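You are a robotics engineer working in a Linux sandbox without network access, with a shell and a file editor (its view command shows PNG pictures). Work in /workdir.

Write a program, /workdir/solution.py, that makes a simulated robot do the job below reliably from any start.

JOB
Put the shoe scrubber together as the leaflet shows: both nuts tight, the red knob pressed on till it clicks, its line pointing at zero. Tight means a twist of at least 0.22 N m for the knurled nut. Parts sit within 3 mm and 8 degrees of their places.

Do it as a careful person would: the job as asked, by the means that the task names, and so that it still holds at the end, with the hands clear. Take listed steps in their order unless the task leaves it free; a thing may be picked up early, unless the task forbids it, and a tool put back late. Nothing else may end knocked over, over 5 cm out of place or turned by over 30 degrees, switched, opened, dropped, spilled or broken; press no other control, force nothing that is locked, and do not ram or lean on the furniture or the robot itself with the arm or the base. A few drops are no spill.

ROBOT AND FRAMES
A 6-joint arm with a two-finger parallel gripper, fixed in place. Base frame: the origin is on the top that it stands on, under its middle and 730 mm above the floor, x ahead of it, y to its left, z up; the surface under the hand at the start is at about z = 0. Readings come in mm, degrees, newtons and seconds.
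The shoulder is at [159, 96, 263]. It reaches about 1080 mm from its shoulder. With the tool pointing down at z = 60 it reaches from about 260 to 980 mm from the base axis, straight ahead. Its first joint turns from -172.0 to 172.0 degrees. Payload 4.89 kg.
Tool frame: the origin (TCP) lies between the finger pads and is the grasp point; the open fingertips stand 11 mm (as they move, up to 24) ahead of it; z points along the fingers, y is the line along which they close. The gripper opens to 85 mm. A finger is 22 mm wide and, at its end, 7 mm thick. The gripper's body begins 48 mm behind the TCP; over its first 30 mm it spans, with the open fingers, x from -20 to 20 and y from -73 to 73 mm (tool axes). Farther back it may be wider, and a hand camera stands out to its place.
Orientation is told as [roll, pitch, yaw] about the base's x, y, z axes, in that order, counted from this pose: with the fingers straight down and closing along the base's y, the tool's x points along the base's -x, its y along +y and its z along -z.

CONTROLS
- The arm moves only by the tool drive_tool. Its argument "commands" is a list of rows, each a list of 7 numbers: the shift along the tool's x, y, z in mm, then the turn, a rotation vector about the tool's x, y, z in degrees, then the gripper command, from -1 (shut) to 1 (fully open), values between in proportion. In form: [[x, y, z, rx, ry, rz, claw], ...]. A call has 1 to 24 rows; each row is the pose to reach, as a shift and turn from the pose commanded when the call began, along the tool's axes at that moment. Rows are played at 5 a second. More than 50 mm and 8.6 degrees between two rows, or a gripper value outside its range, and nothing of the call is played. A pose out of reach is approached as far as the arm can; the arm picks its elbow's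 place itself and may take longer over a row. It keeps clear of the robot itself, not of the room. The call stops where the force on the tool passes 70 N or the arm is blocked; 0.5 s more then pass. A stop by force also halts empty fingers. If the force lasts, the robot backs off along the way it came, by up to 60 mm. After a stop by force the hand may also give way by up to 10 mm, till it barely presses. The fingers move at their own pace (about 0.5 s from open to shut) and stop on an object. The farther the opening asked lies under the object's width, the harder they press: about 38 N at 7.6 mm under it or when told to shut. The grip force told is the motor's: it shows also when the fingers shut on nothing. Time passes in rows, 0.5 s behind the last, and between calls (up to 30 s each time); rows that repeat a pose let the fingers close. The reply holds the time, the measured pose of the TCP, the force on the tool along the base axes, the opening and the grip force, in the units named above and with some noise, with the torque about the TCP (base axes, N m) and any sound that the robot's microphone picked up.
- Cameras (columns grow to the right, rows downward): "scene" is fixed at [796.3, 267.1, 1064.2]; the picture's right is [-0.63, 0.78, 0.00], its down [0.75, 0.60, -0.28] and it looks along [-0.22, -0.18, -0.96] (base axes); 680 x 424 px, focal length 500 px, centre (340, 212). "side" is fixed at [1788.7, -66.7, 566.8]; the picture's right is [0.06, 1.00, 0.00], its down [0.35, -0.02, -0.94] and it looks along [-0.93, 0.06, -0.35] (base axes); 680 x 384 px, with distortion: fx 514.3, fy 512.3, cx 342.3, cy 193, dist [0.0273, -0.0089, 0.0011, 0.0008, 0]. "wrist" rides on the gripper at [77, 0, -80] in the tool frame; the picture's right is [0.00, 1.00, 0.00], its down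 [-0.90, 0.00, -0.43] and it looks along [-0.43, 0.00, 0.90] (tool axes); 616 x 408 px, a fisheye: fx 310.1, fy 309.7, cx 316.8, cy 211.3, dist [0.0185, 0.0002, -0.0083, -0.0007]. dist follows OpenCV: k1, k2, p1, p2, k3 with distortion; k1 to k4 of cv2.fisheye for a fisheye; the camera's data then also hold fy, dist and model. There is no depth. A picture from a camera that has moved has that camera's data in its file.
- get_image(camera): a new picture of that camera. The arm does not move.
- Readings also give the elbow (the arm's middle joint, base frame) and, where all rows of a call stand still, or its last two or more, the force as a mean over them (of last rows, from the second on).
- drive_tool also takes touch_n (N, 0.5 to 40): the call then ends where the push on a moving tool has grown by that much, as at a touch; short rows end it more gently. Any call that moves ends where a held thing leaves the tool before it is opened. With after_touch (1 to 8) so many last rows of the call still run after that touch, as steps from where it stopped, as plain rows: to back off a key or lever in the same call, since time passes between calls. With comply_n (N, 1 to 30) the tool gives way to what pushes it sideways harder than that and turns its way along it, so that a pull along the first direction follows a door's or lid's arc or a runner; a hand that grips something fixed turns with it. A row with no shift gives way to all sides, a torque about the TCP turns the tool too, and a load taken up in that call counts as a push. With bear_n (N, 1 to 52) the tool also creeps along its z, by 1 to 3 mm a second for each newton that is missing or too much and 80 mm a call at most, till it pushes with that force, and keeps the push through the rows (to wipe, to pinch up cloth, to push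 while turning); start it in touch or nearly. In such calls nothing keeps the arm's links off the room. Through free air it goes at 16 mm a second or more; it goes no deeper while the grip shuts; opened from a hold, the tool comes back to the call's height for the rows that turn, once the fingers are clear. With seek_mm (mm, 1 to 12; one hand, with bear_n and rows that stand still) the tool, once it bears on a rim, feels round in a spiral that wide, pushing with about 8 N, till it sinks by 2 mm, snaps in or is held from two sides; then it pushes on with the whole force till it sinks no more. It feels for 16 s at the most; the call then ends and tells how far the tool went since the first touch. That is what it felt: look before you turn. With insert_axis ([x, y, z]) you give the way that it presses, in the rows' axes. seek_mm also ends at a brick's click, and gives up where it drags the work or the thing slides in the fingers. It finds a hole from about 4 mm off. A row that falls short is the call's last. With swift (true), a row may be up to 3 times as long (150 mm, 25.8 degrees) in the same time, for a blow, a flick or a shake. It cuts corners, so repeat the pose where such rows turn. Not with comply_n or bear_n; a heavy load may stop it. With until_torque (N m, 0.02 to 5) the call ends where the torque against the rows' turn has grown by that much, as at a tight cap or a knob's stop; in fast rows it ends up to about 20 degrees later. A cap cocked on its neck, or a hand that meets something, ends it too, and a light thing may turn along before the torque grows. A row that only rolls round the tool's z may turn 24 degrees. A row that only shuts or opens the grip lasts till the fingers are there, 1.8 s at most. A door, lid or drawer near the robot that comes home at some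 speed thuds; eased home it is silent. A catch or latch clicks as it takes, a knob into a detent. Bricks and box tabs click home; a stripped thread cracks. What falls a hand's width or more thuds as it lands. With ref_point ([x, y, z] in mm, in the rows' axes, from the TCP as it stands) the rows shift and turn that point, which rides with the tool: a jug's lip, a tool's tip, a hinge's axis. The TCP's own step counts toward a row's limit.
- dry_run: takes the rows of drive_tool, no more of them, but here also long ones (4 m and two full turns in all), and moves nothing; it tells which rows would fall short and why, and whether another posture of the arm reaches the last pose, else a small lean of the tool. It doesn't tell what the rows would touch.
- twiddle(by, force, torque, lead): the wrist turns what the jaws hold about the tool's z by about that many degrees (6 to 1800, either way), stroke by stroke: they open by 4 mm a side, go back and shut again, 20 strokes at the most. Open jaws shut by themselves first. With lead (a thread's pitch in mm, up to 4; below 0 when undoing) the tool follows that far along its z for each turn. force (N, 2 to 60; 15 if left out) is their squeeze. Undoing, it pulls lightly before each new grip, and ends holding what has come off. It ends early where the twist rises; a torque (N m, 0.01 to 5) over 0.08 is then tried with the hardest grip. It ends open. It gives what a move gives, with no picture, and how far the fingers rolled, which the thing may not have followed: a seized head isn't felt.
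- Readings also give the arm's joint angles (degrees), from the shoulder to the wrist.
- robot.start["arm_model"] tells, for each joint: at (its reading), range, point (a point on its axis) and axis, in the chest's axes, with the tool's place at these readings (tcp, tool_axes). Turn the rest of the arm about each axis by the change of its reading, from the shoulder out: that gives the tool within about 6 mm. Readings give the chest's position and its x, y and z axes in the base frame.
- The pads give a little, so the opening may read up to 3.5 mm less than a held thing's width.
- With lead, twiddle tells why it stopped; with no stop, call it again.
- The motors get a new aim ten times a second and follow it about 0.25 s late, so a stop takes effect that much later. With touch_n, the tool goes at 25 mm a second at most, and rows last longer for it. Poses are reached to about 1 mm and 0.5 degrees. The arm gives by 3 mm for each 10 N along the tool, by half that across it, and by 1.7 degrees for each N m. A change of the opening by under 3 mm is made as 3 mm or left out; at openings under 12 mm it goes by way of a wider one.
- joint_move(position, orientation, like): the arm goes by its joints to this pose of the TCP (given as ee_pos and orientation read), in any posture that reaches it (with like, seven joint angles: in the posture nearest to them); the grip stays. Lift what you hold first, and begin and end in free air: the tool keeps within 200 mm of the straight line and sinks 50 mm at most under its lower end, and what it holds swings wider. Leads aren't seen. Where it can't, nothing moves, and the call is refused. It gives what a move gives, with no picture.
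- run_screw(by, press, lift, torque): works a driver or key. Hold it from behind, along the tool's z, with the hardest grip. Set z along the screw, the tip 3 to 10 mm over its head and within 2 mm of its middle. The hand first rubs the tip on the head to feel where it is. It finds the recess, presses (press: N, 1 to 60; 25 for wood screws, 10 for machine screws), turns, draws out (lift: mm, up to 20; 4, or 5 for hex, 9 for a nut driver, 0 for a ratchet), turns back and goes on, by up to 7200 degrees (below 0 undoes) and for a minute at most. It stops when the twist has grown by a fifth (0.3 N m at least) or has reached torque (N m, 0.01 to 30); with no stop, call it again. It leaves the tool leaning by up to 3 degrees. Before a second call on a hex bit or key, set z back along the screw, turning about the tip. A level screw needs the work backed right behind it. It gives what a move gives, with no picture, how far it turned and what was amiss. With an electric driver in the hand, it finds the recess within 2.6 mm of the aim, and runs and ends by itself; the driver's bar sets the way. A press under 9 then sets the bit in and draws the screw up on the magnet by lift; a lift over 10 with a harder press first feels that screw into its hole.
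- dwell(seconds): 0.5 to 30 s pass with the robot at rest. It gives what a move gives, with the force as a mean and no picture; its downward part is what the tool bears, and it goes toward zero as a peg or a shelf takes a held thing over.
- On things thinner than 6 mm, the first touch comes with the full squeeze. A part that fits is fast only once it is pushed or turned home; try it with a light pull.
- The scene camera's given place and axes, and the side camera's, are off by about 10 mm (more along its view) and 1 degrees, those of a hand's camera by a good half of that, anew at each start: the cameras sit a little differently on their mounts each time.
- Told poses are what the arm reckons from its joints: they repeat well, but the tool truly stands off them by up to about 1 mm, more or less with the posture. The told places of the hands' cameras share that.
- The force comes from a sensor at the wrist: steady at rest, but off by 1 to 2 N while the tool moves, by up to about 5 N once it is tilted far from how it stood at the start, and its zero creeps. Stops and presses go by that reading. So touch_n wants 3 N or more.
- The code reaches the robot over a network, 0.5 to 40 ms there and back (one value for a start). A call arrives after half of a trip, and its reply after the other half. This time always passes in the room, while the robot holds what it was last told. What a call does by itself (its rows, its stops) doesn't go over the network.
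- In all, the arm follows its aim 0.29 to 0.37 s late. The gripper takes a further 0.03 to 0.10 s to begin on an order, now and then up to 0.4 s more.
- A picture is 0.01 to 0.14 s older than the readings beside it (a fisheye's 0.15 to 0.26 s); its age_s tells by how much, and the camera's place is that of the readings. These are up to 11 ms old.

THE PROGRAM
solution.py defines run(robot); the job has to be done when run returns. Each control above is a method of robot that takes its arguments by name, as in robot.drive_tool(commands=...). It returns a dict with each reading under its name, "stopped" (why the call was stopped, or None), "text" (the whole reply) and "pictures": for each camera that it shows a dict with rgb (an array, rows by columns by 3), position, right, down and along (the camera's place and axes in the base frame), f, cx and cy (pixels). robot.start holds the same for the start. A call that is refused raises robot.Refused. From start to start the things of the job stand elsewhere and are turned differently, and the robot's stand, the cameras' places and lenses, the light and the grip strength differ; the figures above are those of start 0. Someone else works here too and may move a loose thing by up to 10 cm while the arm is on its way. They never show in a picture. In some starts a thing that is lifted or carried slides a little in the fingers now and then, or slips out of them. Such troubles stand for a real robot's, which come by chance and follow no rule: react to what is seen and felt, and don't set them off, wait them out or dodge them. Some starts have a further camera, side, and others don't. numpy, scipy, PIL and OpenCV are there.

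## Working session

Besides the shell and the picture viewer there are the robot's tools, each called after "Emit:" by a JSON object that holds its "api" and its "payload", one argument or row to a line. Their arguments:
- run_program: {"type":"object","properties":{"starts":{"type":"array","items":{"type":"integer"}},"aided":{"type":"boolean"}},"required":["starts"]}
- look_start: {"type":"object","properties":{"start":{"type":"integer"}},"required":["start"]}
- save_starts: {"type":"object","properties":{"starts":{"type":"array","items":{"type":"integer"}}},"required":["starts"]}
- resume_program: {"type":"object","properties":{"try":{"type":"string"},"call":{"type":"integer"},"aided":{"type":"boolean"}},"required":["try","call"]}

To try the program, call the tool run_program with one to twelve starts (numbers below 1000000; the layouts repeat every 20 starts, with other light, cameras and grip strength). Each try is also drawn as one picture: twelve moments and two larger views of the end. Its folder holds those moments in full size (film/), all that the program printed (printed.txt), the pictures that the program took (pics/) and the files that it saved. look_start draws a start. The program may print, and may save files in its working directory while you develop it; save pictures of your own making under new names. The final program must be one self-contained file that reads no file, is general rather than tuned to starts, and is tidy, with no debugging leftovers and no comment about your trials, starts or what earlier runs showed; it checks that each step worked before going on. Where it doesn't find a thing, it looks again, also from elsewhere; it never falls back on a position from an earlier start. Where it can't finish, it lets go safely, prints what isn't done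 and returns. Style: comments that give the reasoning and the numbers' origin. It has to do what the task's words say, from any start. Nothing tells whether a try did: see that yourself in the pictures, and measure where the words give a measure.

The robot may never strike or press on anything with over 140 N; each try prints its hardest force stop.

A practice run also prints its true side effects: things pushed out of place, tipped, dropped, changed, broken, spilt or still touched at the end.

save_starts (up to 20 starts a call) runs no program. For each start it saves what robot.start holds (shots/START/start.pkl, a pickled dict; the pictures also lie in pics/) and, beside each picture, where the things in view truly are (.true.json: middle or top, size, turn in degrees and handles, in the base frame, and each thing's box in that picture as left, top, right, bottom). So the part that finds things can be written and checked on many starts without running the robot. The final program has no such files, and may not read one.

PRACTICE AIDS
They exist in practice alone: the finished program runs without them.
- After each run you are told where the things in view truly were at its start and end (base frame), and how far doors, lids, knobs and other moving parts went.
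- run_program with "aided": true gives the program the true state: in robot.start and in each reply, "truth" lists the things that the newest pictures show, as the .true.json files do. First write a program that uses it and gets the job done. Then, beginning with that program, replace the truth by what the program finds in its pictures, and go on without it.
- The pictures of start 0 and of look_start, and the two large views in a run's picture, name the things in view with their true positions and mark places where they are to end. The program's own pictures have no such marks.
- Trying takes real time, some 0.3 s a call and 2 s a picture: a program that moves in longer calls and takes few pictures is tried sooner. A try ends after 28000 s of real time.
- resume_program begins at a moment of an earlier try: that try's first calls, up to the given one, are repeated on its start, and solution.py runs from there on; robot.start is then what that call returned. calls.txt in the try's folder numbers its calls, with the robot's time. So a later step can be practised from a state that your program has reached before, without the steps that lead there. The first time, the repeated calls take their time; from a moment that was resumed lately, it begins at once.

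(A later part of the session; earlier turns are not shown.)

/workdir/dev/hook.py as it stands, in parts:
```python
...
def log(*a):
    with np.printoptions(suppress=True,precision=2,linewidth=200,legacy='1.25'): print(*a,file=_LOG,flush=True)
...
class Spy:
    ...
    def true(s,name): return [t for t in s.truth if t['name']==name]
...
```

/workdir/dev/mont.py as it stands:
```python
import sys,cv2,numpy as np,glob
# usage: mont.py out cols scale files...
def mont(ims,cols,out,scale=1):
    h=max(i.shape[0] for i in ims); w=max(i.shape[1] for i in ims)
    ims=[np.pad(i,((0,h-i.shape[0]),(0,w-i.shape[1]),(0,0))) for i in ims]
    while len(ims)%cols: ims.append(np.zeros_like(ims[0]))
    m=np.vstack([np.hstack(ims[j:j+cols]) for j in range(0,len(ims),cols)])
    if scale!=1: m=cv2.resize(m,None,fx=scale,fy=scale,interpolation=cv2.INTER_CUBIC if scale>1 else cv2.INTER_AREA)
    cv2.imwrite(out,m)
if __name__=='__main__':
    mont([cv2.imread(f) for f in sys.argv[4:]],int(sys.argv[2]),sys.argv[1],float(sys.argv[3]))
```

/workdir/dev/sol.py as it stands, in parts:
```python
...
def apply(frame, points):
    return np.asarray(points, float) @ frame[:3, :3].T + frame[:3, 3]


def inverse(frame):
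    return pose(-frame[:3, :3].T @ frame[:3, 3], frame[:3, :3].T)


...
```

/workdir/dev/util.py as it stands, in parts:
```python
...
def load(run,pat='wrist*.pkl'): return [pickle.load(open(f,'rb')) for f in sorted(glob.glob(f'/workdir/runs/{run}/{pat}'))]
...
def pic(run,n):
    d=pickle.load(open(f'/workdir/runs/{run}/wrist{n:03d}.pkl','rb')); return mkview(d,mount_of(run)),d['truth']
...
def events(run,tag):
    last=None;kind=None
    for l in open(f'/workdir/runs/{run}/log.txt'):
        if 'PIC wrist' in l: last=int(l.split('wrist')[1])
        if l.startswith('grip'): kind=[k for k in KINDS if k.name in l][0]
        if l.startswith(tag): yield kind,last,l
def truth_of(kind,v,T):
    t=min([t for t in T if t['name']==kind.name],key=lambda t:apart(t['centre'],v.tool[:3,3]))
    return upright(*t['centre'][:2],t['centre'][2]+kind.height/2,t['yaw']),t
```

```bash
cd /workdir && cat src/h_job.py; cat dev/hook.py dev/util.py dev/build.sh dev/nonut.py
```

```text
# ------------------------------------------------------------------ the job

class Seat:
    """A part's place on the base. All heights are those of the part's top, but for the entry that it passes.

    Under `caught` the part is past whatever could catch it; at `release` it is let go.
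    """

    def __init__(self, kind, at, entry, home, caught, release=None, spindle=None):
        self.kind, self.at, self.home, self.caught, self.spindle = kind, at, home, caught, spindle
        self.hover = entry + kind.height + 10
        self.release = home if release is None else release

    def places(self, z):
        """The ways that the part may stand there, in the base's frame."""
        return [upright(*self.at, z, yaw) for yaw in range(0, 360, self.kind.period or 15)]


def grip_pose(part, yaw, lean):
    kind = part.kind
    depth, shift = kind.depth, np.zeros(3)
    if kind.period == 90:
        # A leaning finger's corner must stay above the flange under the hub.
        depth -= max(11 * np.sin(np.radians(abs(lean))) - 1.5, 0)
    elif kind is GUARD:
        # 20 mm off its middle, the camera sees the guard's end.
        shift = -20 * heading(yaw - yaw_of(part.frame))
    else:
        depth = np.clip(part.at[2] - TRAY_RIM - 1.5, 6, depth)
    return part.frame @ backed(hand_pose(shift - depth * UP, yaw - yaw_of(part.frame), lean), tip_reach(kind.width))


def awkwardness(tool, points, blocks):
    """Cost of a working pose: for coming within 20 mm of things or near a joint's end, and for twisting the last joint."""
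    if not (reachable(tool) and reachable(raised(tool, 35))):
        return np.inf
    tight = sum(not reachable(tool, margin) for margin in (3, 6, 9))
    return 3 * max(20 - clearance(tool, points, blocks), 0) + 15 * tight + abs(Posture(tool).last) / 20


class Job:
    def __init__(self, robot):
        self.arm = Arm(robot)
        self.bench = Bench(self.arm)
        self.held = None  # the carried part's frame in the tool's
        self.taken_from = None
        self.bad_yaws = []

    # ---- taking a part

    def best_place(self, seat, held):
        """(cost, place in the base's frame) of the handiest way to seat a part held like this."""
        points, blocks = hand_points(seat.kind.width + 12), self.bench.blocks(spindle=-1 if seat.spindle is None else seat.spindle)
        return min(((awkwardness(self.bench.base @ place @ inverse(held), points, blocks), place)
                    for place in seat.places(seat.release)), key=lambda option: option[0])

    def choose_grip(self, part, seat):
        """The grip that is handiest both here and at the seat. Very near or far parts need a lean."""
        kind = part.kind
        points, blocks = hand_points(kind.width + 22), self.bench.blocks(without=part)
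        yaws = yaw_of(part.frame) + np.array([0, 180]) if kind is GUARD else np.arange(0, 360, 15)
        options = []
        for lean in (0, 6, -6, 12, -12, 18, -18, 24, -24, 29, -29):
            for yaw in yaws:
                grip = grip_pose(part, yaw, lean)
                cost = 3 * abs(lean) + 60 * sum(abs(wrap(yaw - bad, 180)) < 40 for bad in self.bad_yaws)
                cost += awkwardness(grip, points, blocks) if reachable(backed(grip, 40)) else np.inf
                if cost < min([option[0] for option in options], default=1000) + 80:
                    options.append((cost + self.best_place(seat, inverse(grip) @ part.frame)[0], yaw, lean))
        for cost, yaw, lean in sorted(options)[:25]:
            grip = grip_pose(part, yaw, lean)
            if cost < np.inf and self.arm.can_follow(self.arm.way_to(within_reach(backed(grip, 110)), TRAVEL_Z) + [grip]):
                log('grip', kind.name, round(cost), yaw, lean)  # DEV
                return yaw, lean
        raise Trouble(f'the {kind.name} is out of reach')

    def measure(self, part, views):
        """The part's pose from close pictures. It stands upright unless it rests on something, like a tray's rim."""
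        kind = part.kind
        fit = fit_part(kind, views, part.frame, [3, 3, 3, 0.01, 0.01])
        tilted = fit_edges(views, kind.edges, fit.frame, [3, 3, 3, 8, 8, 0.5], (5, 4, 3, 2, 2))
        if tilt_of(tilted.frame) > 4 and tilted.share > fit.share + 0.06:
            fit = tilted
        # Someone may have moved it since the older pictures, so the newest has to agree by itself.
        newest = fit_edges(views[-1:], kind.edges, fit.frame, [0.3, 0.3, 0.3, 0.01, 0.01, 0.01], (2, 2))
        log('measure', fit.at, round(fit.yaw, 1), round(fit.share, 2), 'tilted', round(tilt_of(tilted.frame), 1), round(tilted.share, 2), 'newest', round(newest.share, 2), TRUTH(kind, fit))  # DEV
        if min(fit.share, newest.share + 0.05) < 0.45:
            raise Trouble(f'the {kind.name} is not where it was')
        part.frame, part.at = fit.frame, fit.at

    def take(self, part, seat):
        arm, bench, kind = self.arm, self.bench, part.kind
        grip = grip_pose(part, *self.choose_grip(part, seat))
        # One picture from aside and one from just above the grip: their rays cross at about 20 degrees.
        stations = [within_reach(nudged(grip, [x, y, -110, 0, 0, 0])) for x, y in ((0, 50), (0, -50), (-50, 0), (0, 0))]
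        station = next((tool for tool in stations if clearance(tool, hand_points(85), bench.blocks()) > 15
                        and arm.can_follow(arm.way_to(tool, TRAVEL_Z))), stations[-1])
        views = [bench.look_from(station, TRAVEL_Z)]
        self.measure(part, part.views + views)
        yaw, lean = self.choose_grip(part, seat)
        grip = grip_pose(part, yaw, lean)
        arm.aim_opening(kind.width + 22)
        turning = np.abs(difference(arm.tool, grip)[3:]).max() > 20
        arm.travel(within_reach(backed(grip, 100)), TRAVEL_Z if turning else 0, hold=0)
        views.append(bench.look_from(backed(grip, kind.depth + 22), 0))
        self.measure(part, views)
        grip = grip_pose(part, yaw, lean)
        if not arm.move(grip, step=5, touch_n=10):
            self.bad_yaws.append(yaw)
            raise Trouble(f'a finger met something beside the {kind.name}')
        arm.settle(grip)
        arm.grip(kind.width)
        bench.loose = [other for other in bench.loose if other is not part]
        self.held, self.taken_from = inverse(arm.tool) @ part.frame, part.frame
        self.measure_held(kind, arm.look())
        # Leaving along the fingers also draws a disc out from under the robot's stand.
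        away = raised(arm.tool, 40) if kind is GUARD else backed(arm.tool, 50)
        arm.travel(within_reach(away), 0, step=12)
        self.measure_held(kind, arm.look())

    def measure_held(self, kind, view):
        """See how the part sits in the fingers: mostly as it was taken, but it may have slid."""
        expected = view.tool @ self.held
        leeway = [2, 2, 0.05, 0.05, 0.05]
        trials = [fit_edges([view], kind.edges, raised(expected, -drop), [*leeway, 3 if kind is KNOB or kind is GUARD else 0.1], (6, 4, 3, 2))
                  for drop in (0, 3, 6, 9)]
        fit = max(trials, key=lambda trial: trial.share + 0.3 * (trial is trials[0]))
        if kind.period == 90:
            fit = fit_part(kind, [view], fit.frame, leeway, (3, 2))
        log('held', difference(view.tool, fit.frame @ inverse(self.held)), round(fit.share, 2), 'drops', np.array([t.share for t in trials]), TRUTH(kind, fit))  # DEV
        if fit.share < 0.35:
            raise Trouble(f'the {kind.name} sits badly in the fingers')
        self.held = inverse(view.tool) @ fit.frame

    def part_top(self):
        return (self.arm.tool @ self.held)[2, 3]

    def tool_for(self, place, z):
        """The tool pose that has the carried part at a place on the base, its top at the height z."""
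        return self.bench.base @ at_height(place, z) @ inverse(self.held)

    def let_go(self, kind):
        self.arm.release(kind.width + 14)
        self.held = None

    # ---- seating a part

    def carry(self, seat):
        """Bring the part over its seat, correcting for the base's place and for its own in the fingers."""
        arm, bench, kind = self.arm, self.bench, seat.kind
        cost, place = self.best_place(seat, self.held)
        if cost == np.inf:
            raise Trouble(f'the seat of the {kind.name} is out of reach')
        passing = max(NUT_TOP + 20 + kind.height, seat.hover)
        height = max(self.tool_for(place, passing)[2, 3], TRAVEL_Z)
        for z in (passing, seat.hover):
            arm.travel(self.tool_for(place, z), height if z == passing else 0)
            view = arm.look()
            self.measure_held(kind, view)
            bench.follow_base(view, Part(kind, view.tool @ self.held))
        arm.settle(self.tool_for(place, seat.hover))
        return place

    def feed(self, seat, place):
        """Lower the part into its seat. Where it catches, lift it a little and try just beside."""
        arm, kind = self.arm, seat.kind
        if kind is GUARD:
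            tries = [(0, 0, 0), (0, 0, 0), (0, 1.2, 0), (0, -1.2, 0)] + [(side * x, 0, 0) for x in (2.5, 5, 8) for side in (1, -1)]
        else:
            # The chamfers take up about 1 mm and 4 degrees.
            tries = [(0, 0, 0), (0, 0, 0)] + [(*1.3 * heading(bearing)[:2], 0) for bearing in (0, 180, 90, 270)]
            tries += [(0, 0, 5), (0, 0, -5)] if kind.period else []
            tries += [(*2.2 * heading(bearing)[:2], 0) for bearing in (45, 225, 135, 315)]
        touch = 12 if kind.period == 90 else 6
        for number, (x, y, turn) in enumerate(tries):
            aim = place @ upright(x, y, 0, turn)
            if number:
                arm.move(self.tool_for(aim, self.part_top() + 3), hold=2)
            arm.move(self.tool_for(aim, max(seat.caught - 6, seat.release - 2)), step=3, touch_n=touch)
            log('feed', (round(x, 1), round(y, 1), turn), difference(self.bench.base @ at_height(place, 0), arm.tool @ self.held)[[0, 1, 2, 5]], bool(arm.stopped))  # DEV
            if self.part_top() < seat.caught:
                break
        else:
            raise Trouble(f'the {kind.name} would not go into its seat')
        # Go on from where the seat has drawn the part to.
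        aim = inverse(self.bench.base) @ arm.tool @ self.held
        aim = upright(*aim[:3, 3], yaw_of(aim))
        for _ in range(3):
            if self.part_top() < seat.release + 1.5:
                break
            arm.move(self.tool_for(aim, seat.release - 2), step=4, touch_n=touch)
            log('lower', self.part_top(), bool(arm.stopped))  # DEV

    def look_at_seat(self, seat, turn=0.0):
        """The part's fit at its seat, from a picture taken straight over it."""
        arm, bench, kind = self.arm, self.bench, seat.kind
        z = max(TRAVEL_Z, arm.at[2]) if seat.spindle is not None or kind is GUARD else seat.home + 70
        arm.travel(within_reach(at_height(arm.tool, z)), 0)
        view = arm.look()

        def edges(eye):
            found = kind.edges(eye)
            if kind.period != 90:
                return found
            spindle = hidden_by_drum(found[:, :3], eye, (0, 0), 9.5, 0, SPINDLE_TOP - seat.home)
            return found[~spindle & (np.hypot(found[:, 0], found[:, 1]) > 12)]

        fit = fit_edges([view], edges, bench.base @ upright(*seat.at, seat.home), [0.7, 0.7, 3, 0.1, 0.1, 5 if kind is KNOB else 0.1])
        log('seated', kind.name, difference(bench.base @ upright(*seat.at, seat.home), fit.frame)[[0, 1, 2, 5]], round(fit.share, 2), fit.count, TRUTH(kind, fit))  # DEV
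        return fit

    def screw_down(self, seat):
        arm = self.arm
        top = self.part_top()
        self.let_go(NUT)

        def grip_at(z, last):
            return grip_pose(Part(NUT, self.bench.base @ upright(*seat.at, z)), facing_yaw(arm.at) - last, 0)

        # A stroke turns the last joint on by 90 degrees. Near the column the camera must stay off to one side.
        last = max((-45, 65, -155), key=lambda last: sum(reachable(grip_at(seat.home, last + turn), 4) for turn in (0, 45, 90)))

        def centre(z):
            grip = grip_at(z, last)
            arm.move(grip, step=5, hold=2)
            arm.settle(grip)

        for turn in range(9):
            centre(max(top - THREAD_PITCH * turn, seat.home))
            if arm.twiddle(360, 0.2, THREAD_PITCH):
                break
        for _ in range(6):
            centre(seat.home)
            zero = arm.twist
            arm.grip(NUT.width)
            before = arm.twist - zero
            arm.play([nudged(arm.tool, [0, 0, 0, 0, 0, angle]) for angle in range(1, 25)], until_torque=max(0.42 - before, 0.1))
            twist = 0.42 if arm.stopped else arm.twist - zero
            log('tighten', turn, round(before, 2), twist, arm.stopped and arm.stopped[:20])  # DEV
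            arm.release(NUT.width + 14)
            if twist > 0.32:
                return
        raise Trouble('the nut would not come tight')

    def press_home(self, seat):
        arm = self.arm
        self.let_go(KNOB)
        above = at_height(arm.tool, seat.home + 50)
        arm.travel(above, 0)
        arm.set_opening(0)
        knob = self.bench.base @ upright(*seat.at, seat.home)
        tips = nudged(pose(knob[:3, 3], above[:3, :3]), [0, 0, -tip_reach(0), 0, 0, 0])
        arm.move(raised(tips, 10))
        arm.move(raised(tips, -4), step=2, touch_n=5)
        pushed = 0
        while 'snap' not in arm.heard and arm.force[2] < 55 and pushed < 26:
            arm.play([raised(arm.tool, -2)] * 3)
            pushed += 2
            log('press', pushed, arm.at, arm.force, arm.heard)  # DEV
        arm.play([raised(arm.tool, pushed + 10)] * 2)

    def attempt(self, seat):
        if self.held is None:
            self.arm.aim_opening(85)
            self.take(self.bench.find(seat.kind), seat)
        self.arm.heard = ''
        self.feed(seat, self.carry(seat))
        if seat.kind is NUT:
            self.screw_down(seat)
        elif seat.kind is KNOB:
            self.press_home(seat)
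        else:
            self.let_go(seat.kind)
        self.look_at_seat(seat)

    def recover(self, seat):
        arm, bench = self.arm, self.bench
        if arm.gripped is None:
            self.held = None
            arm.release(max(seat.kind.width + 14, arm.opening))
        over_base = Block(bench.base, 999, 0, BASE_HALF).distance(arm.at) < 0
        arm.move(within_reach(at_height(arm.tool, max(TRAVEL_Z, arm.at[2])) if over_base else backed(arm.tool, 50)), step=15)
        if self.held is None:
            arm.aim_opening(85)
        bench.refind_base()

    def fit(self, seat):
        self.bad_yaws = []
        for _ in range(3):
            try:
                return self.attempt(seat)
            except Trouble as trouble:
                print(f'Trying again: {trouble}.')
                log('TROUBLE', trouble)  # DEV
                self.recover(seat)
        raise Unfinished(f'the {seat.kind.name} could not be fitted')

    def make_room(self):
        """Draw the base a little outward if it stands too near for the hand to work upright over it."""
        arm, bench = self.arm, self.bench
        stood = bench.base[:3, 3]
        for _ in range(3):
            spindles = apply(bench.base, [[*at, 0] for at in SPINDLES])
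            near, far = sorted(spindles, key=lambda point: apart(point, AXIS))
            shift = (at_radius(near, NEAREST_WRIST + 14, np.inf) - near) * [1, 1, 0]
            # A thing counts as in its place within 50 mm, so the shifts stay under that in all.
            length = min(np.linalg.norm(shift), 45 - apart(bench.base[:3, 3], stood))
            if length < 4:
                return
            shift *= length / np.linalg.norm(shift)
            # The fingers close along the pull, so that the spindle cannot slide out between them.
            grip = min((hand_pose(far + 130 * UP, yaw_of(bench.base) + turn) for turn in range(0, 360, 90)),
                       key=lambda tool: abs(tool[:3, 0] @ shift) + abs(Posture(tool).last) / 100)
            arm.aim_opening(45)
            arm.travel(at_height(grip, 200), TRAVEL_Z)
            arm.move(grip, step=5, touch_n=10)
            arm.grip(2 * SPINDLE_HALF)
            # Held so high up, the base would dig its front edge in; with most of its weight borne it slides freely.
            there = pose(arm.at + shift, arm.tool[:3, :3])
            arm.move(raised(arm.tool, 5), raised(there, 5), there, step=3, hold=3, touch_n=40)
            arm.release(45)
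            arm.travel(at_height(arm.tool, 200), 0)
            arm.aim_opening(85)
            bench.base = pose(bench.base[:3, 3] + shift, bench.base[:3, :3])
            bench.refind_base()

    def assemble(self):
        bench = self.bench
        bench.find_base()
        seats = apply(bench.base, [[*at, 300] for at in (*SPINDLES, CHANNEL, RING, KNOB_PIN)])
        self.arm.elbow_room = max(ELBOW_ROOM, *[Posture(hand_pose(at, 0)).elbow_back for at in seats])
        log('elbow room', self.arm.elbow_room)  # DEV
        bench.calibrate_camera()
        self.make_room()
        for kind in (COLLAR, BLUE, YELLOW, WHITE):
            for index, at in enumerate(SPINDLES):
                home = bench.stacks[index] + kind.height
                self.fit(Seat(kind, at, SPINDLE_TOP, home, SHOULDER_Z + kind.height - 7, max(home, 106), index))
                bench.stacks[index] = home
        for index, at in enumerate(SPINDLES):
            self.fit(Seat(NUT, at, SPINDLE_TOP, NUT_TOP, 181.5, 179.5, index))
        self.fit(Seat(GUARD, CHANNEL, CHANNEL_TOP, DECK_Z + GUARD_HEIGHT, DECK_Z + GUARD_HEIGHT + 5))
        bench.guard_in = True
        self.fit(Seat(KNOB, KNOB_PIN, KNOB_PIN_TOP, 80, 84))
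        self.fit(Seat(CUP, RING, RING_TOP, PANEL_Z + CUP.height, PANEL_Z + CUP.height + 4))
        self.arm.aim_opening(85)
        bench.look_down_on(bench.base[:3, 3])


def run(robot):
    robot = Spy(robot)  # DEV
    try:
        Job(robot).assemble()
    except (Trouble, Unfinished) as reason:
        print(f'Not finished: {reason}.')

# ---- development hooks
import pickle as _pk, time as _tm
_LOG=open('log.txt','w')
def log(*a):
    with np.printoptions(suppress=True,precision=2,linewidth=200,legacy='1.25'): print(*a,file=_LOG,flush=True)
_STD=('stopped','text','time','ee_pos','orientation','force','mean force','wrist_torque','width','finger_force','joint angles','elbow',"joints allow a turn about the tool's z of",'chest position','chest axes','truth','pictures','arm_model')
class Spy:
    def __init__(s,robot): s.r=robot; s.start=robot.start; s.Refused=robot.Refused; s.n=0; s.k=0; s.last=robot.start; s.truth=robot.start.get('truth'); globals()['_SPY']=s
    def __getattr__(s,name):
        def call(**kw):
            r=getattr(s.r,name)(**kw); s.k+=1
            if r.get('truth') and r.get('pictures'): s.truth=r['truth']
            if name=='get_image':
                l=s.last; fn=f"{kw['camera']}{s.n:03d}"; s.n+=1; log(f'  #{s.k} PIC',fn)
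                _pk.dump(dict(pic=r['pictures'][kw['camera']],p=np.array(l['ee_pos']),R=rot('xyz',l['orientation'])@FINGERS_DOWN,w=l['width'],truth=r.get('truth')),open(fn+'.pkl','wb'))
            elif name=='dry_run': log(f'  #{s.k} dry',r['text'][:150])
            else:
                s.last=r; o={k:v for k,v in kw.items() if k!='commands'}
                log(f'  #{s.k} {name[:5]}',len(kw.get('commands',[])),o or '','t',r['time'],r['ee_pos'],r['orientation'],'F',r.get('mean force',r['force']),'Tz',r['wrist_torque'][2],'w',r['width'],r['finger_force'],'j',r['joint angles'][0],r['joint angles'][1],r['joint angles'][6],('STOP '+r['stopped'][:90]) if r['stopped'] else '',{k:v for k,v in r.items() if k not in _STD and not k.startswith('stopped')} or '')
            return r
        return call
    def true(s,name): return [t for t in s.truth if t['name']==name]
def true_frame(t): return upright(*t['centre'][:2],0 if t['name']=='scrubber base' else t['foot_top_z'][1],t['yaw'])
def TRUTH(kind,fit):
    T=[t for t in (_SPY.truth or []) if t['name']==kind.name]
    if not T: return ''
    t=min(T,key=lambda t:apart(t['centre'],fit.at)); top=np.array(t['centre'])+[0,0,kind.height/2]
    return 'ERR %s yaw %.0f tilt %s'%(np.round(fit.at-top,1),wrap(fit.yaw-t['yaw'],kind.period) if kind.period else 0,t['tilt'])
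import sys; sys.path.insert(0,'/workdir/dev')
from sol import *
import pickle,glob,json,time
from mont import mont
np.set_printoptions(suppress=True,linewidth=200,precision=2,legacy='1.25')
def load(run,pat='wrist*.pkl'): return [pickle.load(open(f,'rb')) for f in sorted(glob.glob(f'/workdir/runs/{run}/{pat}'))]
def mkview(d,he=np.zeros(6)): return View(d['pic'],pose(d['p'],d['R']) if d['pic'].get('model')=='fisheye' else None,d.get('w') or d.get('r',{}).get('width',85),he)
def draw(view,frame,model,s=2,crop=None,found=True,im=None):
    im=cv2.resize(view.rgb[...,::-1],None,fx=s,fy=s,interpolation=cv2.INTER_CUBIC) if im is None else im
    e=model(apply(inverse(frame),view.eye)); P=apply(frame,e[:,:3]); ok=view.sees(P); uv=view.project(P)
    for p,o in zip(uv,ok): cv2.circle(im,tuple(int(round(v*16)) for v in (p+.5)*s-.5),16,(0,255,0) if o else (0,0,255),-1,cv2.LINE_AA,4)
    if crop:
        c=((view.project(frame[:3,3])+.5)*s).astype(int); im=np.pad(im,((crop,crop),(crop,crop),(0,0))); c=np.clip(c,0,[im.shape[1]-2*crop,im.shape[0]-2*crop])
        im=im[c[1]:c[1]+2*crop,c[0]:c[0]+2*crop].copy()
    return im
def shot(s):
    st=pickle.load(open(f'/workdir/shots/{s}/start.pkl','rb')); out={}
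    for cam,p in st['pictures'].items():
        T=json.load(open(f'/workdir/shots/{s}/pics/000_{cam}.true.json')); T=T if isinstance(T,list) else T['things']
        tool=pose(st['ee_pos'],rot('xyz',st['orientation'])@FINGERS_DOWN) if cam=='wrist' else None
        out[cam]=(View(p,tool),T)
    return out
def true_frame(t): return upright(*t['centre'][:2],0 if t['name']=='scrubber base' else t['foot_top_z'][1],t['yaw'])
def mount_of(run):
    for l in open(f'/workdir/runs/{run}/log.txt'):
        if l.startswith('mount'): m=np.array(l[l.index('[')+1:l.index(']')].split(),float)
    return m
def pic(run,n):
    d=pickle.load(open(f'/workdir/runs/{run}/wrist{n:03d}.pkl','rb')); return mkview(d,mount_of(run)),d['truth']
KINDS=(COLLAR,BLUE,YELLOW,WHITE,NUT,KNOB,CUP,GUARD)
def events(run,tag):
    last=None;kind=None
    for l in open(f'/workdir/runs/{run}/log.txt'):
        if 'PIC wrist' in l: last=int(l.split('wrist')[1])
        if l.startswith('grip'): kind=[k for k in KINDS if k.name in l][0]
        if l.startswith(tag): yield kind,last,l
def truth_of(kind,v,T):
    t=min([t for t in T if t['name']==kind.name],key=lambda t:apart(t['centre'],v.tool[:3,3]))
    return upright(*t['centre'][:2],t['centre'][2]+kind.height/2,t['yaw']),t
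#!/bin/bash
# dev/sol.py: library with DEV lines; solution.py: dev build (default) or clean final build ("final")
cd /workdir; cat src/*.py > dev/sol.py
if [ "$1" = final ]; then grep -v '  # DEV$' dev/sol.py > solution.py; else cat dev/sol.py dev/hook.py $1 > solution.py; fi
Job.screw_down=lambda self,seat: self.let_go(NUT)
```

```bash
cd /workdir && ls runs && ls runs/019_start103 | head -20 && ls runs/019_start103/film | head -20 && tail -c 1500 runs/019_start103/printed.txt; python -c "
import json
T=json.load(open('shots/3/pics/000_scene.true.json'))
T=T if isinstance(T,list) else T['things']
for t in T: print({k:v for k,v in t.items() if k not in ('box',)})
"
```

```text
002_start9
003_start9
004_start0
004_start11
005_start4
006_start4
007_start4
008_start4
009_start15
009_start18
010_start12
011_start0
012_start0
013_start0
014_start0
015_start0
017_start21
017_start35
017_start38
018_start21
018_start35
018_start38
019_start102
019_start103
019_start104
019_start105
019_start106
019_start107
019_start108
019_start109
019_start110
019_start116
019_start118
019_start119
calls.txt
film
film.png
log.txt
pics
printed.txt
scene000.pkl
scene010.pkl
scene029.pkl
scene039.pkl
scene125.pkl
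scene156.pkl
solution.py
wrist001.pkl
wrist002.pkl
wrist003.pkl
wrist004.pkl
wrist005.pkl
wrist006.pkl
wrist007.pkl
00_0s.png
01_30s.png
02_55s.png
03_91s.png
04_138s.png
05_189s.png
06_238s.png
07_332s.png
08_460s.png
09_590s.png
10_639s.png
11_732s.png
Trying again: the hand fell short of its aim.
{'name': 'scrubber base', 'centre': [432.0, 440.0, 82.0], 'size': [320.0, 170.0, 164.0], 'yaw': -92.0, 'tilt': 0, 'foot_top_z': [0.0, 164.0]}
{'name': 'seal collar', 'centre': [266.0, 429.0, 11.0], 'size': [50.0, 50.0, 14.0], 'yaw': -169.0, 'tilt': 0, 'foot_top_z': [4.0, 18.0]}
{'name': 'blue brush disc', 'centre': [912.0, 428.0, 17.0], 'size': [82.0, 82.0, 26.0], 'yaw': -155.0, 'tilt': 0, 'foot_top_z': [4.0, 30.0]}
{'name': 'yellow brush disc', 'centre': [785.0, 502.0, 17.0], 'size': [82.0, 82.0, 26.0], 'yaw': -175.0, 'tilt': 0, 'foot_top_z': [4.0, 30.0]}
{'name': 'white brush disc', 'centre': [250.0, 332.0, 17.0], 'size': [82.0, 82.0, 26.0], 'yaw': -159.0, 'tilt': 0, 'foot_top_z': [4.0, 30.0]}
{'name': 'seal collar', 'centre': [278.0, 508.0, 11.0], 'size': [50.0, 50.0, 14.0], 'yaw': -96.0, 'tilt': 0, 'foot_top_z': [4.0, 18.0]}
{'name': 'blue brush disc', 'centre': [144.0, 331.0, 17.0], 'size': [82.0, 82.0, 26.0], 'yaw': 166.0, 'tilt': 0, 'foot_top_z': [4.0, 30.0]}
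{'name': 'yellow brush disc', 'centre': [808.0, 403.0, 17.0], 'size': [82.0, 82.0, 26.0], 'yaw': -162.0, 'tilt': 0, 'foot_top_z': [4.0, 30.0]}
{'name': 'white brush disc', 'centre': [888.0, 527.0, 17.0], 'size': [82.0, 82.0, 26.0], 'yaw': 171.0, 'tilt': 0, 'foot_top_z': [4.0, 30.0]}
{'name': 'splash guard', 'centre': [881.0, 326.0, 59.0], 'size': [200.0, 4.0, 110.0], 'yaw': -167.0, 'tilt': 0, 'foot_top_z': [4.0, 114.0]}
{'name': 'soap cup', 'centre': [123.0, 427.0, 27.0], 'size': [42.0, 42.0, 46.0], 'yaw': -179.0, 'tilt': 0, 'foot_top_z': [4.0, 50.0]}
{'name': 'knurled nut', 'centre': [194.0, 428.0, 15.0], 'size': [34.0, 34.0, 22.0], 'yaw': -179.0, 'tilt': 0, 'foot_top_z': [4.0, 26.0]}
{'name': 'knurled nut', 'centre': [172.0, 591.0, 11.0], 'size': [34.0, 34.0, 22.0], 'yaw': 105.0, 'tilt': 0, 'foot_top_z': [0.0, 22.0]}
{'name': 'speed knob', 'centre': [44.0, 558.0, 10.0], 'size': [32.0, 32.0, 20.0], 'yaw': -55.0, 'tilt': 0, 'foot_top_z': [0.0, 20.0]}
{'name': 'dark parts tray', 'centre': [196.0, 410.0, 6.0], 'size': [230.0, 280.0, 12.0], 'yaw': -179.0, 'tilt': 0, 'foot_top_z': [0.0, 12.0]}
```

View /workdir/start0/pics/000_side.png

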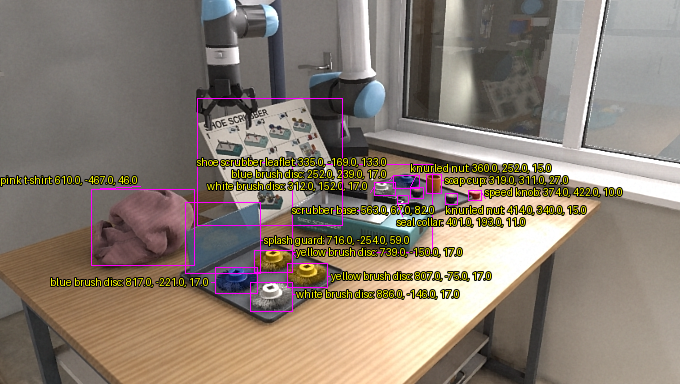

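```bash
cd /workdir && cat > dev/trueheld.py <<'E'
# true pose of the carried part in the tool frame for each 'held' picture; prints changes
from util import *
import os
for run in sorted(sum([glob.glob(f'/workdir/runs/{p}*') for p in sys.argv[1:]],[])):
    run=os.path.basename(run); prev=None; n=0
    if not os.path.exists(f'/workdir/runs/{run}/log.txt'): continue
    try:
      for kind,last,l in events(run,('held','grip')):
        if l.startswith('grip'): prev=None; continue
        v,T=pic(run,last)
        if not T or not [t for t in T if t['name']==kind.name]: continue
        f,t=truth_of(kind,v,T); c=apply(inverse(v.tool),t['centre']); n+=1
        if prev is not None and (np.abs(c-prev[0]).max()>1.7 or abs(t['tilt']-prev[1])>2): print(run,kind.name,last,'moved',c-prev[0],'tilt',prev[1],t['tilt'],'w',v.opening)
        prev=(c,t['tilt'])
    except Exception as e: print(run,'ERR',e)
    print(run,n,'held pictures')
E
cd dev && python trueheld.py 017 018 019; grep -h "TROUBLE" ../runs/019*/log.txt | sort | uniq -c
```

```text
017_start21 6 held pictures
017_start35 0 held pictures
017_start38 1 held pictures
018_start21 splash guard 104 moved [-0.75 -0.08  0.08] tilt 0 10 w 4.0
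018_start21 splash guard 105 moved [ 0.1   0.58 -0.  ] tilt 10 7 w 4.0
018_start21 splash guard 112 moved [1.21 0.97 3.64] tilt 5 8 w 4.0
018_start21 37 held pictures
018_start35 39 held pictures
018_start38 blue brush disc 47 moved [ 0.64 -0.13 -0.02] tilt 0 3 w 32.0
018_start38 yellow brush disc 56 moved [-0.1  -0.58  0.37] tilt 0 6 w 31.6
018_start38 25 held pictures
019_start102 46 held pictures
019_start103 blue brush disc 50 moved [ 0.43 -0.39 -0.44] tilt 0 5 w 31.9
019_start103 52 held pictures
019_start104 4 held pictures
019_start105 52 held pictures
019_start106 8 held pictures
019_start107 splash guard 113 moved [-0.79 -0.1  19.6 ] tilt 0 0 w 3.9
019_start107 splash guard 114 moved [ 1.4  -0.56  4.17] tilt 0 3 w 3.9
019_start107 splash guard 115 moved [3.35 0.74 0.39] tilt 3 5 w 3.9
019_start107 splash guard 118 moved [ -0.19  -0.14 -19.73] tilt 5 7 w 3.9
019_start107 48 held pictures
019_start108 soap cup 155 moved [-0.18 -2.08 -0.  ] tilt 0 0 w 41.6
019_start108 52 held pictures
019_start109 16 held pictures
019_start110 0 held pictures
019_start116 8 held pictures
019_start118 45 held pictures
019_start119 52 held pictures
      3 TROUBLE the base is not where it was
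      1 TROUBLE the blue brush disc is not where it was
      4 TROUBLE the hand fell short of its aim
      6 TROUBLE the hand was stopped on its way
      1 TROUBLE the seal collar is not where it was
      1 TROUBLE the splash guard is not where it was
      5 TROUBLE the splash guard would not go into its seat
      2 TROUBLE the white brush disc is not where it was
```

```bash
cd /workdir && for s in 102 105 106 107; do echo == $s; grep -v '^  #' runs/019_start$s/log.txt | grep -B4 'TROUBLE.*where' | cut -c1-220; done
```

```text
== 102
grip white brush disc 55 300 -18
measure [ 239.46 -115.2    28.45] -14.8 0.83 tilted 0.7 0.82 newest 0.85 ERR [ 0.5 -0.2 -1.6] yaw 0 tilt 0
grip white brush disc 55 300 -18
measure [ 239.91 -114.89   30.06] -14.7 0.44 tilted 0.4 0.44 newest 0.0 ERR [-73.1  13.1   0.1] yaw -2 tilt 0
TROUBLE the white brush disc is not where it was
--
  seen speed knob 0.88 [ 225.15 -859.42] fit [ 223.99 -861.96   24.05] 0.83 ERR [-0.   0.   0.1] yaw -2 tilt 0
  seen guard 0.71 fit [ 290.16 -842.56  114.21] 0.57 ERR [-1.488e+02 -6.996e+02  2.000e-01] yaw 85 tilt 0
grip splash guard 8 1.5410228780361321 0
measure [ 289.91 -842.41  114.59] 1.5 0.39 tilted 1.5 0.39 newest 0.02 ERR [-1.491e+02 -6.994e+02  6.000e-01] yaw 85 tilt 0
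TROUBLE the splash guard is not where it was
== 105
grip white brush disc 1 345 0
measure [ 934.77 -189.12   27.25] 32.3 0.73 tilted 2.0 0.7 newest 0.74 ERR [ 0.8 -1.1 -2.8] yaw -1 tilt 0
grip white brush disc 1 345 0
measure [ 934.55 -188.14   29.53] 32.5 0.38 tilted 0.4 0.39 newest 0.01 ERR [ 58.5 -16.1  -0.5] yaw 2 tilt 0
TROUBLE the white brush disc is not where it was
== 106
grip seal collar 2 15 0
measure [260.47 501.18  17.64] -15.5 0.91 tilted 1.3 0.92 newest 0.85 ERR [ 0.5  0.2 -0.4] yaw 0 tilt 0
grip seal collar 2 45 0
measure [259.79 501.43  18.98] -15.3 0.44 tilted 0.9 0.44 newest 0.0 ERR [54.8 19.4  1. ] yaw -5 tilt 0
TROUBLE the seal collar is not where it was
== 107
grip blue brush disc 1 285 0
measure [ 414.32 -815.58   27.66] -15.0 0.88 tilted 1.1 0.88 newest 0.92 ERR [ 0.3 -0.6 -2.3] yaw -0 tilt 0
grip blue brush disc 1 285 0
measure [ 414.63 -815.31   28.26] -15.3 0.54 tilted 1.8 0.61 newest 0.17 ERR [ 24.6 -19.3  -1.7] yaw -0 tilt 0
TROUBLE the blue brush disc is not where it was
```

```bash
cd /workdir && grep -n -B14 -A3 'PIC wrist047' runs/018_start38/log.txt | cut -c1-200 | grep -v dry; echo; grep -n -B14 -A3 'PIC wrist056' runs/018_start38/log.txt | cut -c1-200 | grep -v dry;  echo; grep -h '^measure' runs/019*/log.txt | awk '{for(i=1;i<=NF;i++) if($i=="tilted" && $(i+1)>3.5) print}' | cut -c1-170
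```

```text
220-measure [345.39 458.71  29.74] 16.9 0.71 tilted 2.0 0.73 ERR [-0.6 -1.3 -0.3] yaw 6 tilt 0
222-grip blue brush disc 2 30 0
223-  #145 drive 2  t 246.8 [345.2, 459.0, 144.0] [0.0, -0.1, 30.2] F [-0.1, 0.4, 0.1] Tz 0.01 w 52.4 0.0 j 43.8 20.0 13.6  {'stops so far': '1, the hardest at 81 N'}
224-  #146 drive 5  t 248.4 [345.7, 458.6, 75.5] [-0.1, -0.1, 30.1] F [0.13, 0.13, 0.2] Tz 0.01 w 52.4 0.1 j 43.8 27.9 13.7  {'stops so far': '1, the hardest at 81 N'}
225-  #147 PIC wrist045
226-measure [345.69 459.28  30.62] 12.2 0.72 tilted 0.5 0.68 ERR [-0.3 -0.7  0.6] yaw 1 tilt 0
227-  #148 drive 7 {'touch_n': 10} t 250.7 [345.8, 458.5, 43.6] [-0.1, -0.1, 29.6] F [0.0, 0.2, 0.3] Tz 0.02 w 52.4 0.1 j 43.8 32.0 14.2  {'stops so far': '1, the hardest at 81 N'}
228-  #149 drive 3  t 251.9 [345.6, 459.7, 44.7] [0.0, 0.4, 30.1] F [-0.2, 0.11, 0.05] Tz 0.0 w 52.4 0.0 j 43.8 31.9 13.7  {'stops so far': '1, the hardest at 81 N'}
229-  #150 drive 4  t 253.6 [345.6, 459.6, 44.7] [0.0, 0.4, 30.1] F [-0.14, 0.13, 0.11] Tz 0.0 w 32.0 40.2 j 43.8 31.9 13.7  {'stops so far': '1, the hardest at 81 N'}
230-  #151 drive 8  t 255.9 [345.0, 459.8, 94.5] [0.0, 0.4, 30.1] F [-0.08, 0.32, -0.58] Tz -0.01 w 32.0 40.8 j 43.8 25.7 13.7  {'stops so far': '1, the hardest at 81 N'}
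231-  #152 PIC wrist046
232-held [ 0.24  0.62  0.01  0.   -0.   -0.01] 0.46 slid [-1.76  1.58  2.6   1.99  2.59  1.37] 0.9 ERR [-0.4 -1.1  0.4] yaw 1 tilt 0
233-  #153 drive 23  t 261.3 [384.9, 30.8, 235.4] [2.0, -2.3, -77.0] F [-0.13, 0.06, -0.22] Tz -0.01 w 32.0 41.1 j -18.1 -21.8 58.9  {'stops so far': '1, the hardest at 81 N'}
234:  #154 PIC wrist047
235-held [-0.02 -0.7  -0.07 -0.02  0.01 -0.48] 0.68 slid [ 2.11 -0.79 -2.05 -0.14 -3.58 -0.2 ] 0.93 ERR [-1.  -0.8 -2.1] yaw 0 tilt 3
236-follow_base [ 0.39 -0.67  0.    0.18] 0.77 196
237-  #155 drive 4  t 263.0 [385.7, 28.2, 214.9] [2.0, 1.4, -77.0] F [-0.01, 0.06, -0.16] Tz 0.0 w 32.0 40.9 j -21.1 -19.5 55.9  {'stops so far': '1, the hardest at 81 N'}

275-  #179 drive 3  t 299.4 [260.1, 372.4, 142.5] [0.2, 12.1, 44.9] F [-0.1, -0.4, -0.8] Tz -0.02 w 52.0 0.0 j 43.4 10.9 -1.5  {'stops so far': '1, the hardest at 81 N'}
276-  #180 drive 5  t 301.0 [249.6, 362.6, 75.9] [-0.2, 11.7, 44.9] F [0.43, -0.33, -1.0] Tz -0.03 w 52.0 0.1 j 43.6 18.2 -1.2  {'stops so far': '1, the hardest at 81 N'}
277-  #181 PIC wrist053
278-measure [242.01 354.99  30.29] -8.2 0.74 tilted 0.2 0.76 ERR [-1.  -0.   0.3] yaw 1 tilt 0
279-  #182 drive 7 {'touch_n': 10} t 303.3 [245.8, 358.4, 44.2] [0.1, 12.1, 44.9] F [0.2, -0.9, -0.5] Tz -0.04 w 52.0 0.0 j 43.4 22.7 -1.5  {'stops so far': '1, the hardest at 81 N'}
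280-  #183 drive 4  t 304.9 [245.8, 358.4, 44.3] [0.1, 12.1, 44.9] F [0.12, -0.7, -0.06] Tz -0.03 w 31.6 40.6 j 43.4 22.7 -1.5  {'stops so far': '1, the hardest at 81 N'}
281-  #184 drive 8  t 307.2 [252.9, 365.8, 92.9] [0.1, 12.1, 44.9] F [-0.09, -0.89, -1.52] Tz -0.05 w 31.6 40.5 j 43.5 16.2 -1.4  {'stops so far': '1, the hardest at 81 N'}
282-  #185 PIC wrist054
283-held [ 0.13  0.52  0.06  0.11 -0.   -0.51] 0.75 slid [-1.45  0.8   2.    1.71  1.8  -0.19] 0.82 ERR [-0.3 -0.4 -0.1] yaw 1 tilt 0
284-  #186 drive 20  t 312.1 [262.0, 39.2, 233.0] [0.0, 11.8, -43.3] F [0.77, 0.34, 0.23] Tz 0.02 w 31.6 40.7 j -33.0 -41.7 10.1  {'stops so far': '1, the hardest at 81 N'}
285-  #187 PIC wrist055
286-held [ 0.08 -0.29 -0.02  0.01 -0.   -0.05] 0.58 slid [ 3.05 -1.35 -1.36 -2.47 -5.11  0.32] 0.74 ERR [-0.5  0.1 -0. ] yaw 1 tilt 0
287-follow_base [ 0.02  0.22  0.   -0.07] 0.55 64
288-  #188 drive 4  t 313.7 [263.0, 38.7, 211.8] [-2.3, 17.2, -43.3] F [0.86, 0.34, 0.04] Tz 0.04 w 31.6 40.2 j -31.5 -33.5 11.2  {'stops so far': '1, the hardest at 81 N'}
289:  #189 PIC wrist056
290-held [-0.17 -0.09 -0.05  0.18 -0.02 -0.58] 0.72 slid [-0.12 -0.11  0.    0.12 -0.31 -0.74] 0.75 ERR [0.  0.4 2. ] yaw 1 tilt 6
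291-follow_base [ 0.06 -0.16  0.   -0.07] 0.6 52
292-  #190 drive 3  t 315.1 [263.1, 37.5, 212.5] [-2.3, 17.2, -43.8] F [0.65, 0.36, 0.22] Tz 0.03 w 31.6 40.6 j -31.9 -33.6 11.4  {'stops so far': '1, the hardest at 81 N'}

measure [911.1  427.11  29.22] 25.3 0.79 tilted 4.8 0.79 newest 0.84 ERR [-0.9 -0.9 -0.8] yaw 0 tilt 0
measure [142.59 331.26  32.31] -14.5 0.69 tilted 5.0 0.69 newest 0.68 ERR [-1.4  0.3  2.3] yaw -1 tilt 0
measure [886.17 525.83  30.6 ] -9.0 0.8 tilted 3.6 0.79 newest 0.76 ERR [-1.8 -1.2  0.6] yaw 0 tilt 0
measure [ 44.   557.4   20.56] -55.7 0.89 tilted 3.6 0.88 newest 0.91 ERR [-0.  -0.6  0.6] yaw -1 tilt 0
measure [368.53 244.2   24.09] -0.0 0.82 tilted 3.7 0.81 newest 0.87 ERR [ 1.5 -0.8 -1.9] yaw 0 tilt 0
measure [ 257.42 -766.48   26.54] -0.0 0.83 tilted 4.2 0.83 newest 0.88 ERR [-0.6  0.5  0.5] yaw 0 tilt 0
measure [316.88 294.97  46.91] -0.0 0.7 tilted 4.8 0.6 newest 0.9 ERR [ 0.9 -0.  -3.1] yaw 0 tilt 0
```

```bash
cd /workdir && grep -n -B8 -A32 'PIC wrist112' runs/019_start107/log.txt | cut -c1-190 | grep -v dry; cat runs/019_start107/printed.txt | tail -20
```

```text
516-grip splash guard 3 276.68700702429373 0
517-  #311 drive 2  t 425.7 [431.4, -115.9, 211.6] [0.1, 0.0, -83.1] F [0.7, 0.4, -0.8] Tz -0.02 w 25.5 0.1 j -37.5 -7.0 45.6  
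518-  #312 drive 5  t 427.3 [431.8, -115.4, 160.1] [0.0, -0.1, -83.7] F [0.77, -0.28, -1.0] Tz -0.01 w 25.5 0.0 j -37.4 -0.4 46.3  
519-  #313 PIC wrist111
520-measure [ 433.73 -135.2   113.08] 96.7 0.88 tilted 1.5 0.93 newest 1.0 ERR [ 0.7 -1.2 -0.9] yaw -0 tilt 0
521-  #314 drive 10 {'touch_n': 10} t 430.0 [431.4, -114.7, 112.0] [0.0, 0.0, -83.1] F [0.9, -0.2, -1.0] Tz 0.0 w 25.5 0.1 j -37.3 7.3 45.8  
522-  #315 drive 4  t 431.6 [431.4, -114.6, 112.0] [0.0, 0.0, -83.1] F [0.72, -0.09, -0.85] Tz -0.02 w 3.9 38.9 j -37.3 7.3 45.8  
523:  #316 PIC wrist112
524-held [ 0.23  0.54  0.   -0.   -0.   -0.01] 0.92 drops [0.92 0.92 0.88 0.73] ERR [ 0.2 -0.9 -0.9] yaw -0 tilt 0
525-  #317 drive 7  t 433.7 [431.4, -114.8, 152.6] [0.0, 0.0, -83.1] F [0.83, -0.03, -2.38] Tz -0.02 w 3.9 39.5 j -37.3 0.7 45.8  
526-  #318 PIC wrist113
527-held [-0.67 -0.27 -0.   -0.   -0.    0.05] 0.58 drops [0.58 0.58 0.58 0.58] ERR [ 0.  -0.8 18.7] yaw -0 tilt 0
528-  #319 drive 18  t 438.0 [279.3, -469.2, 298.8] [-0.2, 0.1, -91.9] F [0.58, -0.91, -1.62] Tz -0.01 w 3.9 38.9 j -79.9 5.0 12.0  
529-  #320 PIC wrist114
530-held [-0.35 -0.08 -0.    0.    0.   -0.1 ] 0.58 drops [0.58 0.58 0.58 0.67] ERR [ 0.6 -2.7 22.8] yaw -0 tilt 3
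531-follow_base [ 0.17  0.2  -0.01 -0.08] 0.98 100
532-  #321 drive 6  t 439.8 [280.1, -469.1, 199.2] [0.1, 0.0, -91.8] F [0.5, 1.95, 15.35] Tz 0.02 w 3.9 39.4 j -79.9 12.0 11.9  
533-  #322 drive 4  t 441.3 [279.9, -469.1, 199.1] [0.2, -0.2, -91.8] F [1.34, 3.47, 32.09] Tz 0.01 w 3.9 39.2 j -80.0 11.9 11.8  
534-  #323 PIC wrist115
535-held [-0.23 -0.12 -0.    0.    0.   -0.02] 0.54 drops [0.54 0.54 0.5  0.58] ERR [-0.8 -5.8 23.3] yaw 0 tilt 5
536-follow_base [-0.25 -0.18 -0.01  0.03] 1.0 51
537-  #324 drive 3  t 442.5 [279.6, -469.1, 199.1] [0.3, -0.5, -91.8] F [1.95, 5.99, 48.39] Tz -0.02 w 3.9 39.5 j -80.0 11.9 11.8  
538-  #325 drive 3  t 443.8 [279.8, -469.4, 194.1] [-0.2, -0.3, -91.8] F [1.74, 3.34, 52.5] Tz 0.0 w 3.9 39.7 j -79.7 12.5 12.0  
539-  #326 drive 3  t 445.0 [280.0, -469.4, 192.4] [0.1, 0.0, -91.8] F [1.04, -0.38, 51.97] Tz 0.0 w 3.9 39.0 j -79.9 12.8 11.9  
540-  #327 drive 10 {'touch_n': 6} t 447.0 [279.1, -468.6, 177.2] [0.1, 0.0, -91.8] F [1.0, 0.2, -0.6] Tz 0.0 w 3.9 39.1 j -80.0 14.0 11.8 STOP stopped in row 7: the force on the tool change
541-feed (0, 0, 0) [ -0.34   0.57 178.8    0.02] True
542-  #328 drive 3  t 448.2 [279.9, -468.3, 180.7] [0.1, -0.1, -91.8] F [0.06, 0.0, -1.52] Tz 0.0 w 3.9 38.9 j -79.9 13.6 11.9  
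543-  #329 drive 6 {'touch_n': 6} t 449.6 [279.9, -468.4, 177.2] [0.1, -0.1, -91.8] F [0.3, 0.6, 1.4] Tz 0.0 w 3.9 39.1 j -79.9 14.0 11.9 STOP stopped in row 4: the force on the tool changed
544-feed (0, 0, 0) [ -0.11  -0.23 178.84   0.02] True
545-  #330 drive 3  t 450.8 [279.4, -468.3, 179.6] [-0.1, 0.0, -91.7] F [1.61, -0.07, -2.07] Tz -0.02 w 3.9 38.6 j -79.9 13.8 11.8  
546-  #331 drive 5 {'touch_n': 6} t 452.0 [278.9, -469.2, 177.0] [-0.1, -0.1, -91.7] F [2.0, 0.1, -0.1] Tz 0.01 w 3.9 39.2 j -79.9 14.1 11.8 STOP stopped in row 4: the force on the tool chan
547-feed (0, 1.2, 0) [ -0.94   0.71 178.64   0.12] True
548-  #332 drive 3  t 453.3 [280.0, -467.5, 179.5] [0.0, 0.2, -92.1] F [-0.08, -0.41, -1.89] Tz 0.01 w 3.9 39.3 j -79.8 13.7 12.3  
549-  #333 drive 5 {'touch_n': 6} t 454.5 [280.3, -468.6, 177.1] [-0.1, -0.1, -92.0] F [0.7, 0.1, -0.3] Tz 0.01 w 3.9 39.8 j -79.7 14.1 12.3 STOP stopped in row 4: the force on the tool chan
550-feed (0, -1.2, 0) [ -0.29  -0.56 178.74  -0.18] True
551-  #334 drive 3  t 456.0 [279.7, -465.0, 179.2] [0.2, 0.2, -91.7] F [-0.15, -0.35, -2.19] Tz -0.02 w 3.9 39.3 j -79.9 13.5 11.7  
552-  #335 drive 5 {'touch_n': 6} t 457.3 [279.8, -465.5, 177.1] [0.2, 0.0, -91.6] F [0.1, -0.3, -0.9] Tz -0.01 w 3.9 38.9 j -79.9 13.7 11.7 STOP stopped in row 4: the force on the tool chan
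553-feed (2.5, 0, 0) [  2.79  -0.1  178.7    0.22] True
554-  #336 drive 3  t 458.5 [280.0, -469.9, 179.2] [0.0, 0.1, -92.1] F [0.19, -0.11, -1.9] Tz -0.01 w 3.9 39.3 j -79.9 14.0 12.2  
555-  #337 drive 5 {'touch_n': 6} t 459.8 [279.4, -470.9, 176.9] [0.1, -0.2, -92.0] F [1.1, 0.2, -0.7] Tz -0.02 w 3.9 39.1 j -80.0 14.2 12.0 STOP stopped in row 4: the force on the tool chan
Trying again: the blue brush disc is not where it was.
Trying again: the splash guard would not go into its seat.
Trying again: the splash guard would not go into its seat.
Trying again: the splash guard would not go into its seat.
Not finished: the splash guard could not be fitted.
```

```bash
cd /workdir && for r in runs/019* runs/018*; do echo -n "$(basename $r) ff "; grep -o ' w 3[012]\.[0-9] [0-9.]*' $r/log.txt | awk '{s+=$3;n++} END{if(n) printf "%.1f\n", s/n; else print ""}'; done; grep -h '^seated speed' runs/01[89]*/log.txt | cut -c1-150; echo; grep -h 'seen guard' runs/01[89]*/log.txt | python -c "
import sys,re
tr=[];fa=[]
for l in sys.stdin:
    m=re.match(r'\s*seen guard ([\d.]+) fit \[.*?\] ([\d.]+)(?: ERR \[(.*?)\])?',l)
    e=[float(x) for x in m[3].split()] if m[3] else [999]
    (tr if max(map(abs,e))<12 else fa).append((float(m[1]),float(m[2])))
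print('true',sorted(tr,key=lambda t:t[1])[:12],len(tr),min(tr)); print('false',sorted(fa,key=lambda t:-t[1])[:16],len(fa))
"; grep -h '^follow_base' runs/019*/log.txt | awk '{print $(NF-1),$NF}' | sort -n | head -14 | tr '\n' ';'
```

```text
019_start102 ff 43.7
019_start103 ff 40.7
019_start104 ff 43.7
019_start105 ff 40.7
019_start106 ff 
019_start107 ff 42.7
019_start108 ff 43.8
019_start109 ff 39.8
019_start110 ff 
019_start116 ff 
019_start118 ff 46.7
019_start119 ff 37.8
018_start21 ff 39.8
018_start35 ff 46.7
018_start38 ff 40.7
seated speed knob [ 0.13  0.01 -0.06 -2.  ] 0.95 57 ERR [ 0.2  0.3 -0.1] yaw 0 tilt 0
seated speed knob [-0.59 -0.18  0.08  1.78] 0.89 56 ERR [-0.  -0.3  0.8] yaw -0 tilt 0
seated speed knob [-0.55 -0.7  -0.44  0.29] 0.91 57 ERR [ 0.3 -0.2  0.3] yaw 0 tilt 0
seated speed knob [ 0.07  0.05 -0.4  -0.81] 0.88 56 ERR [ 0.8 -1.2 -0.3] yaw -0 tilt 0
seated speed knob [ 0.31 -0.36  0.62 -0.97] 0.95 56 ERR [-0.2 -0.7  0.6] yaw -1 tilt 0

true [(0.9, 0.68), (0.83, 0.79), (0.93, 0.81), (0.92, 0.83), (0.96, 0.85), (0.95, 0.86), (0.96, 0.88), (0.79, 0.88), (0.99, 0.88), (0.9, 0.88), (0.86, 0.88), (0.97, 0.88)] 52 (0.6, 0.94)
false [(0.46, 0.59), (0.74, 0.59), (0.71, 0.57), (0.73, 0.56), (0.8, 0.49), (0.74, 0.43), (0.68, 0.42), (0.5, 0.36), (0.96, 0.32), (0.55, 0.32), (0.46, 0.31), (0.45, 0.3), (0.49, 0.3), (0.48, 0.3), (0.6, 0.3), (0.52, 0.29)] 66
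0.17 30;0.2 30;0.2 30;0.57 40;0.57 42;0.59 44;0.59 46;0.6 68;0.62 65;0.62 69;0.63 46;0.65 54;0.66 71;0.69 67;
```

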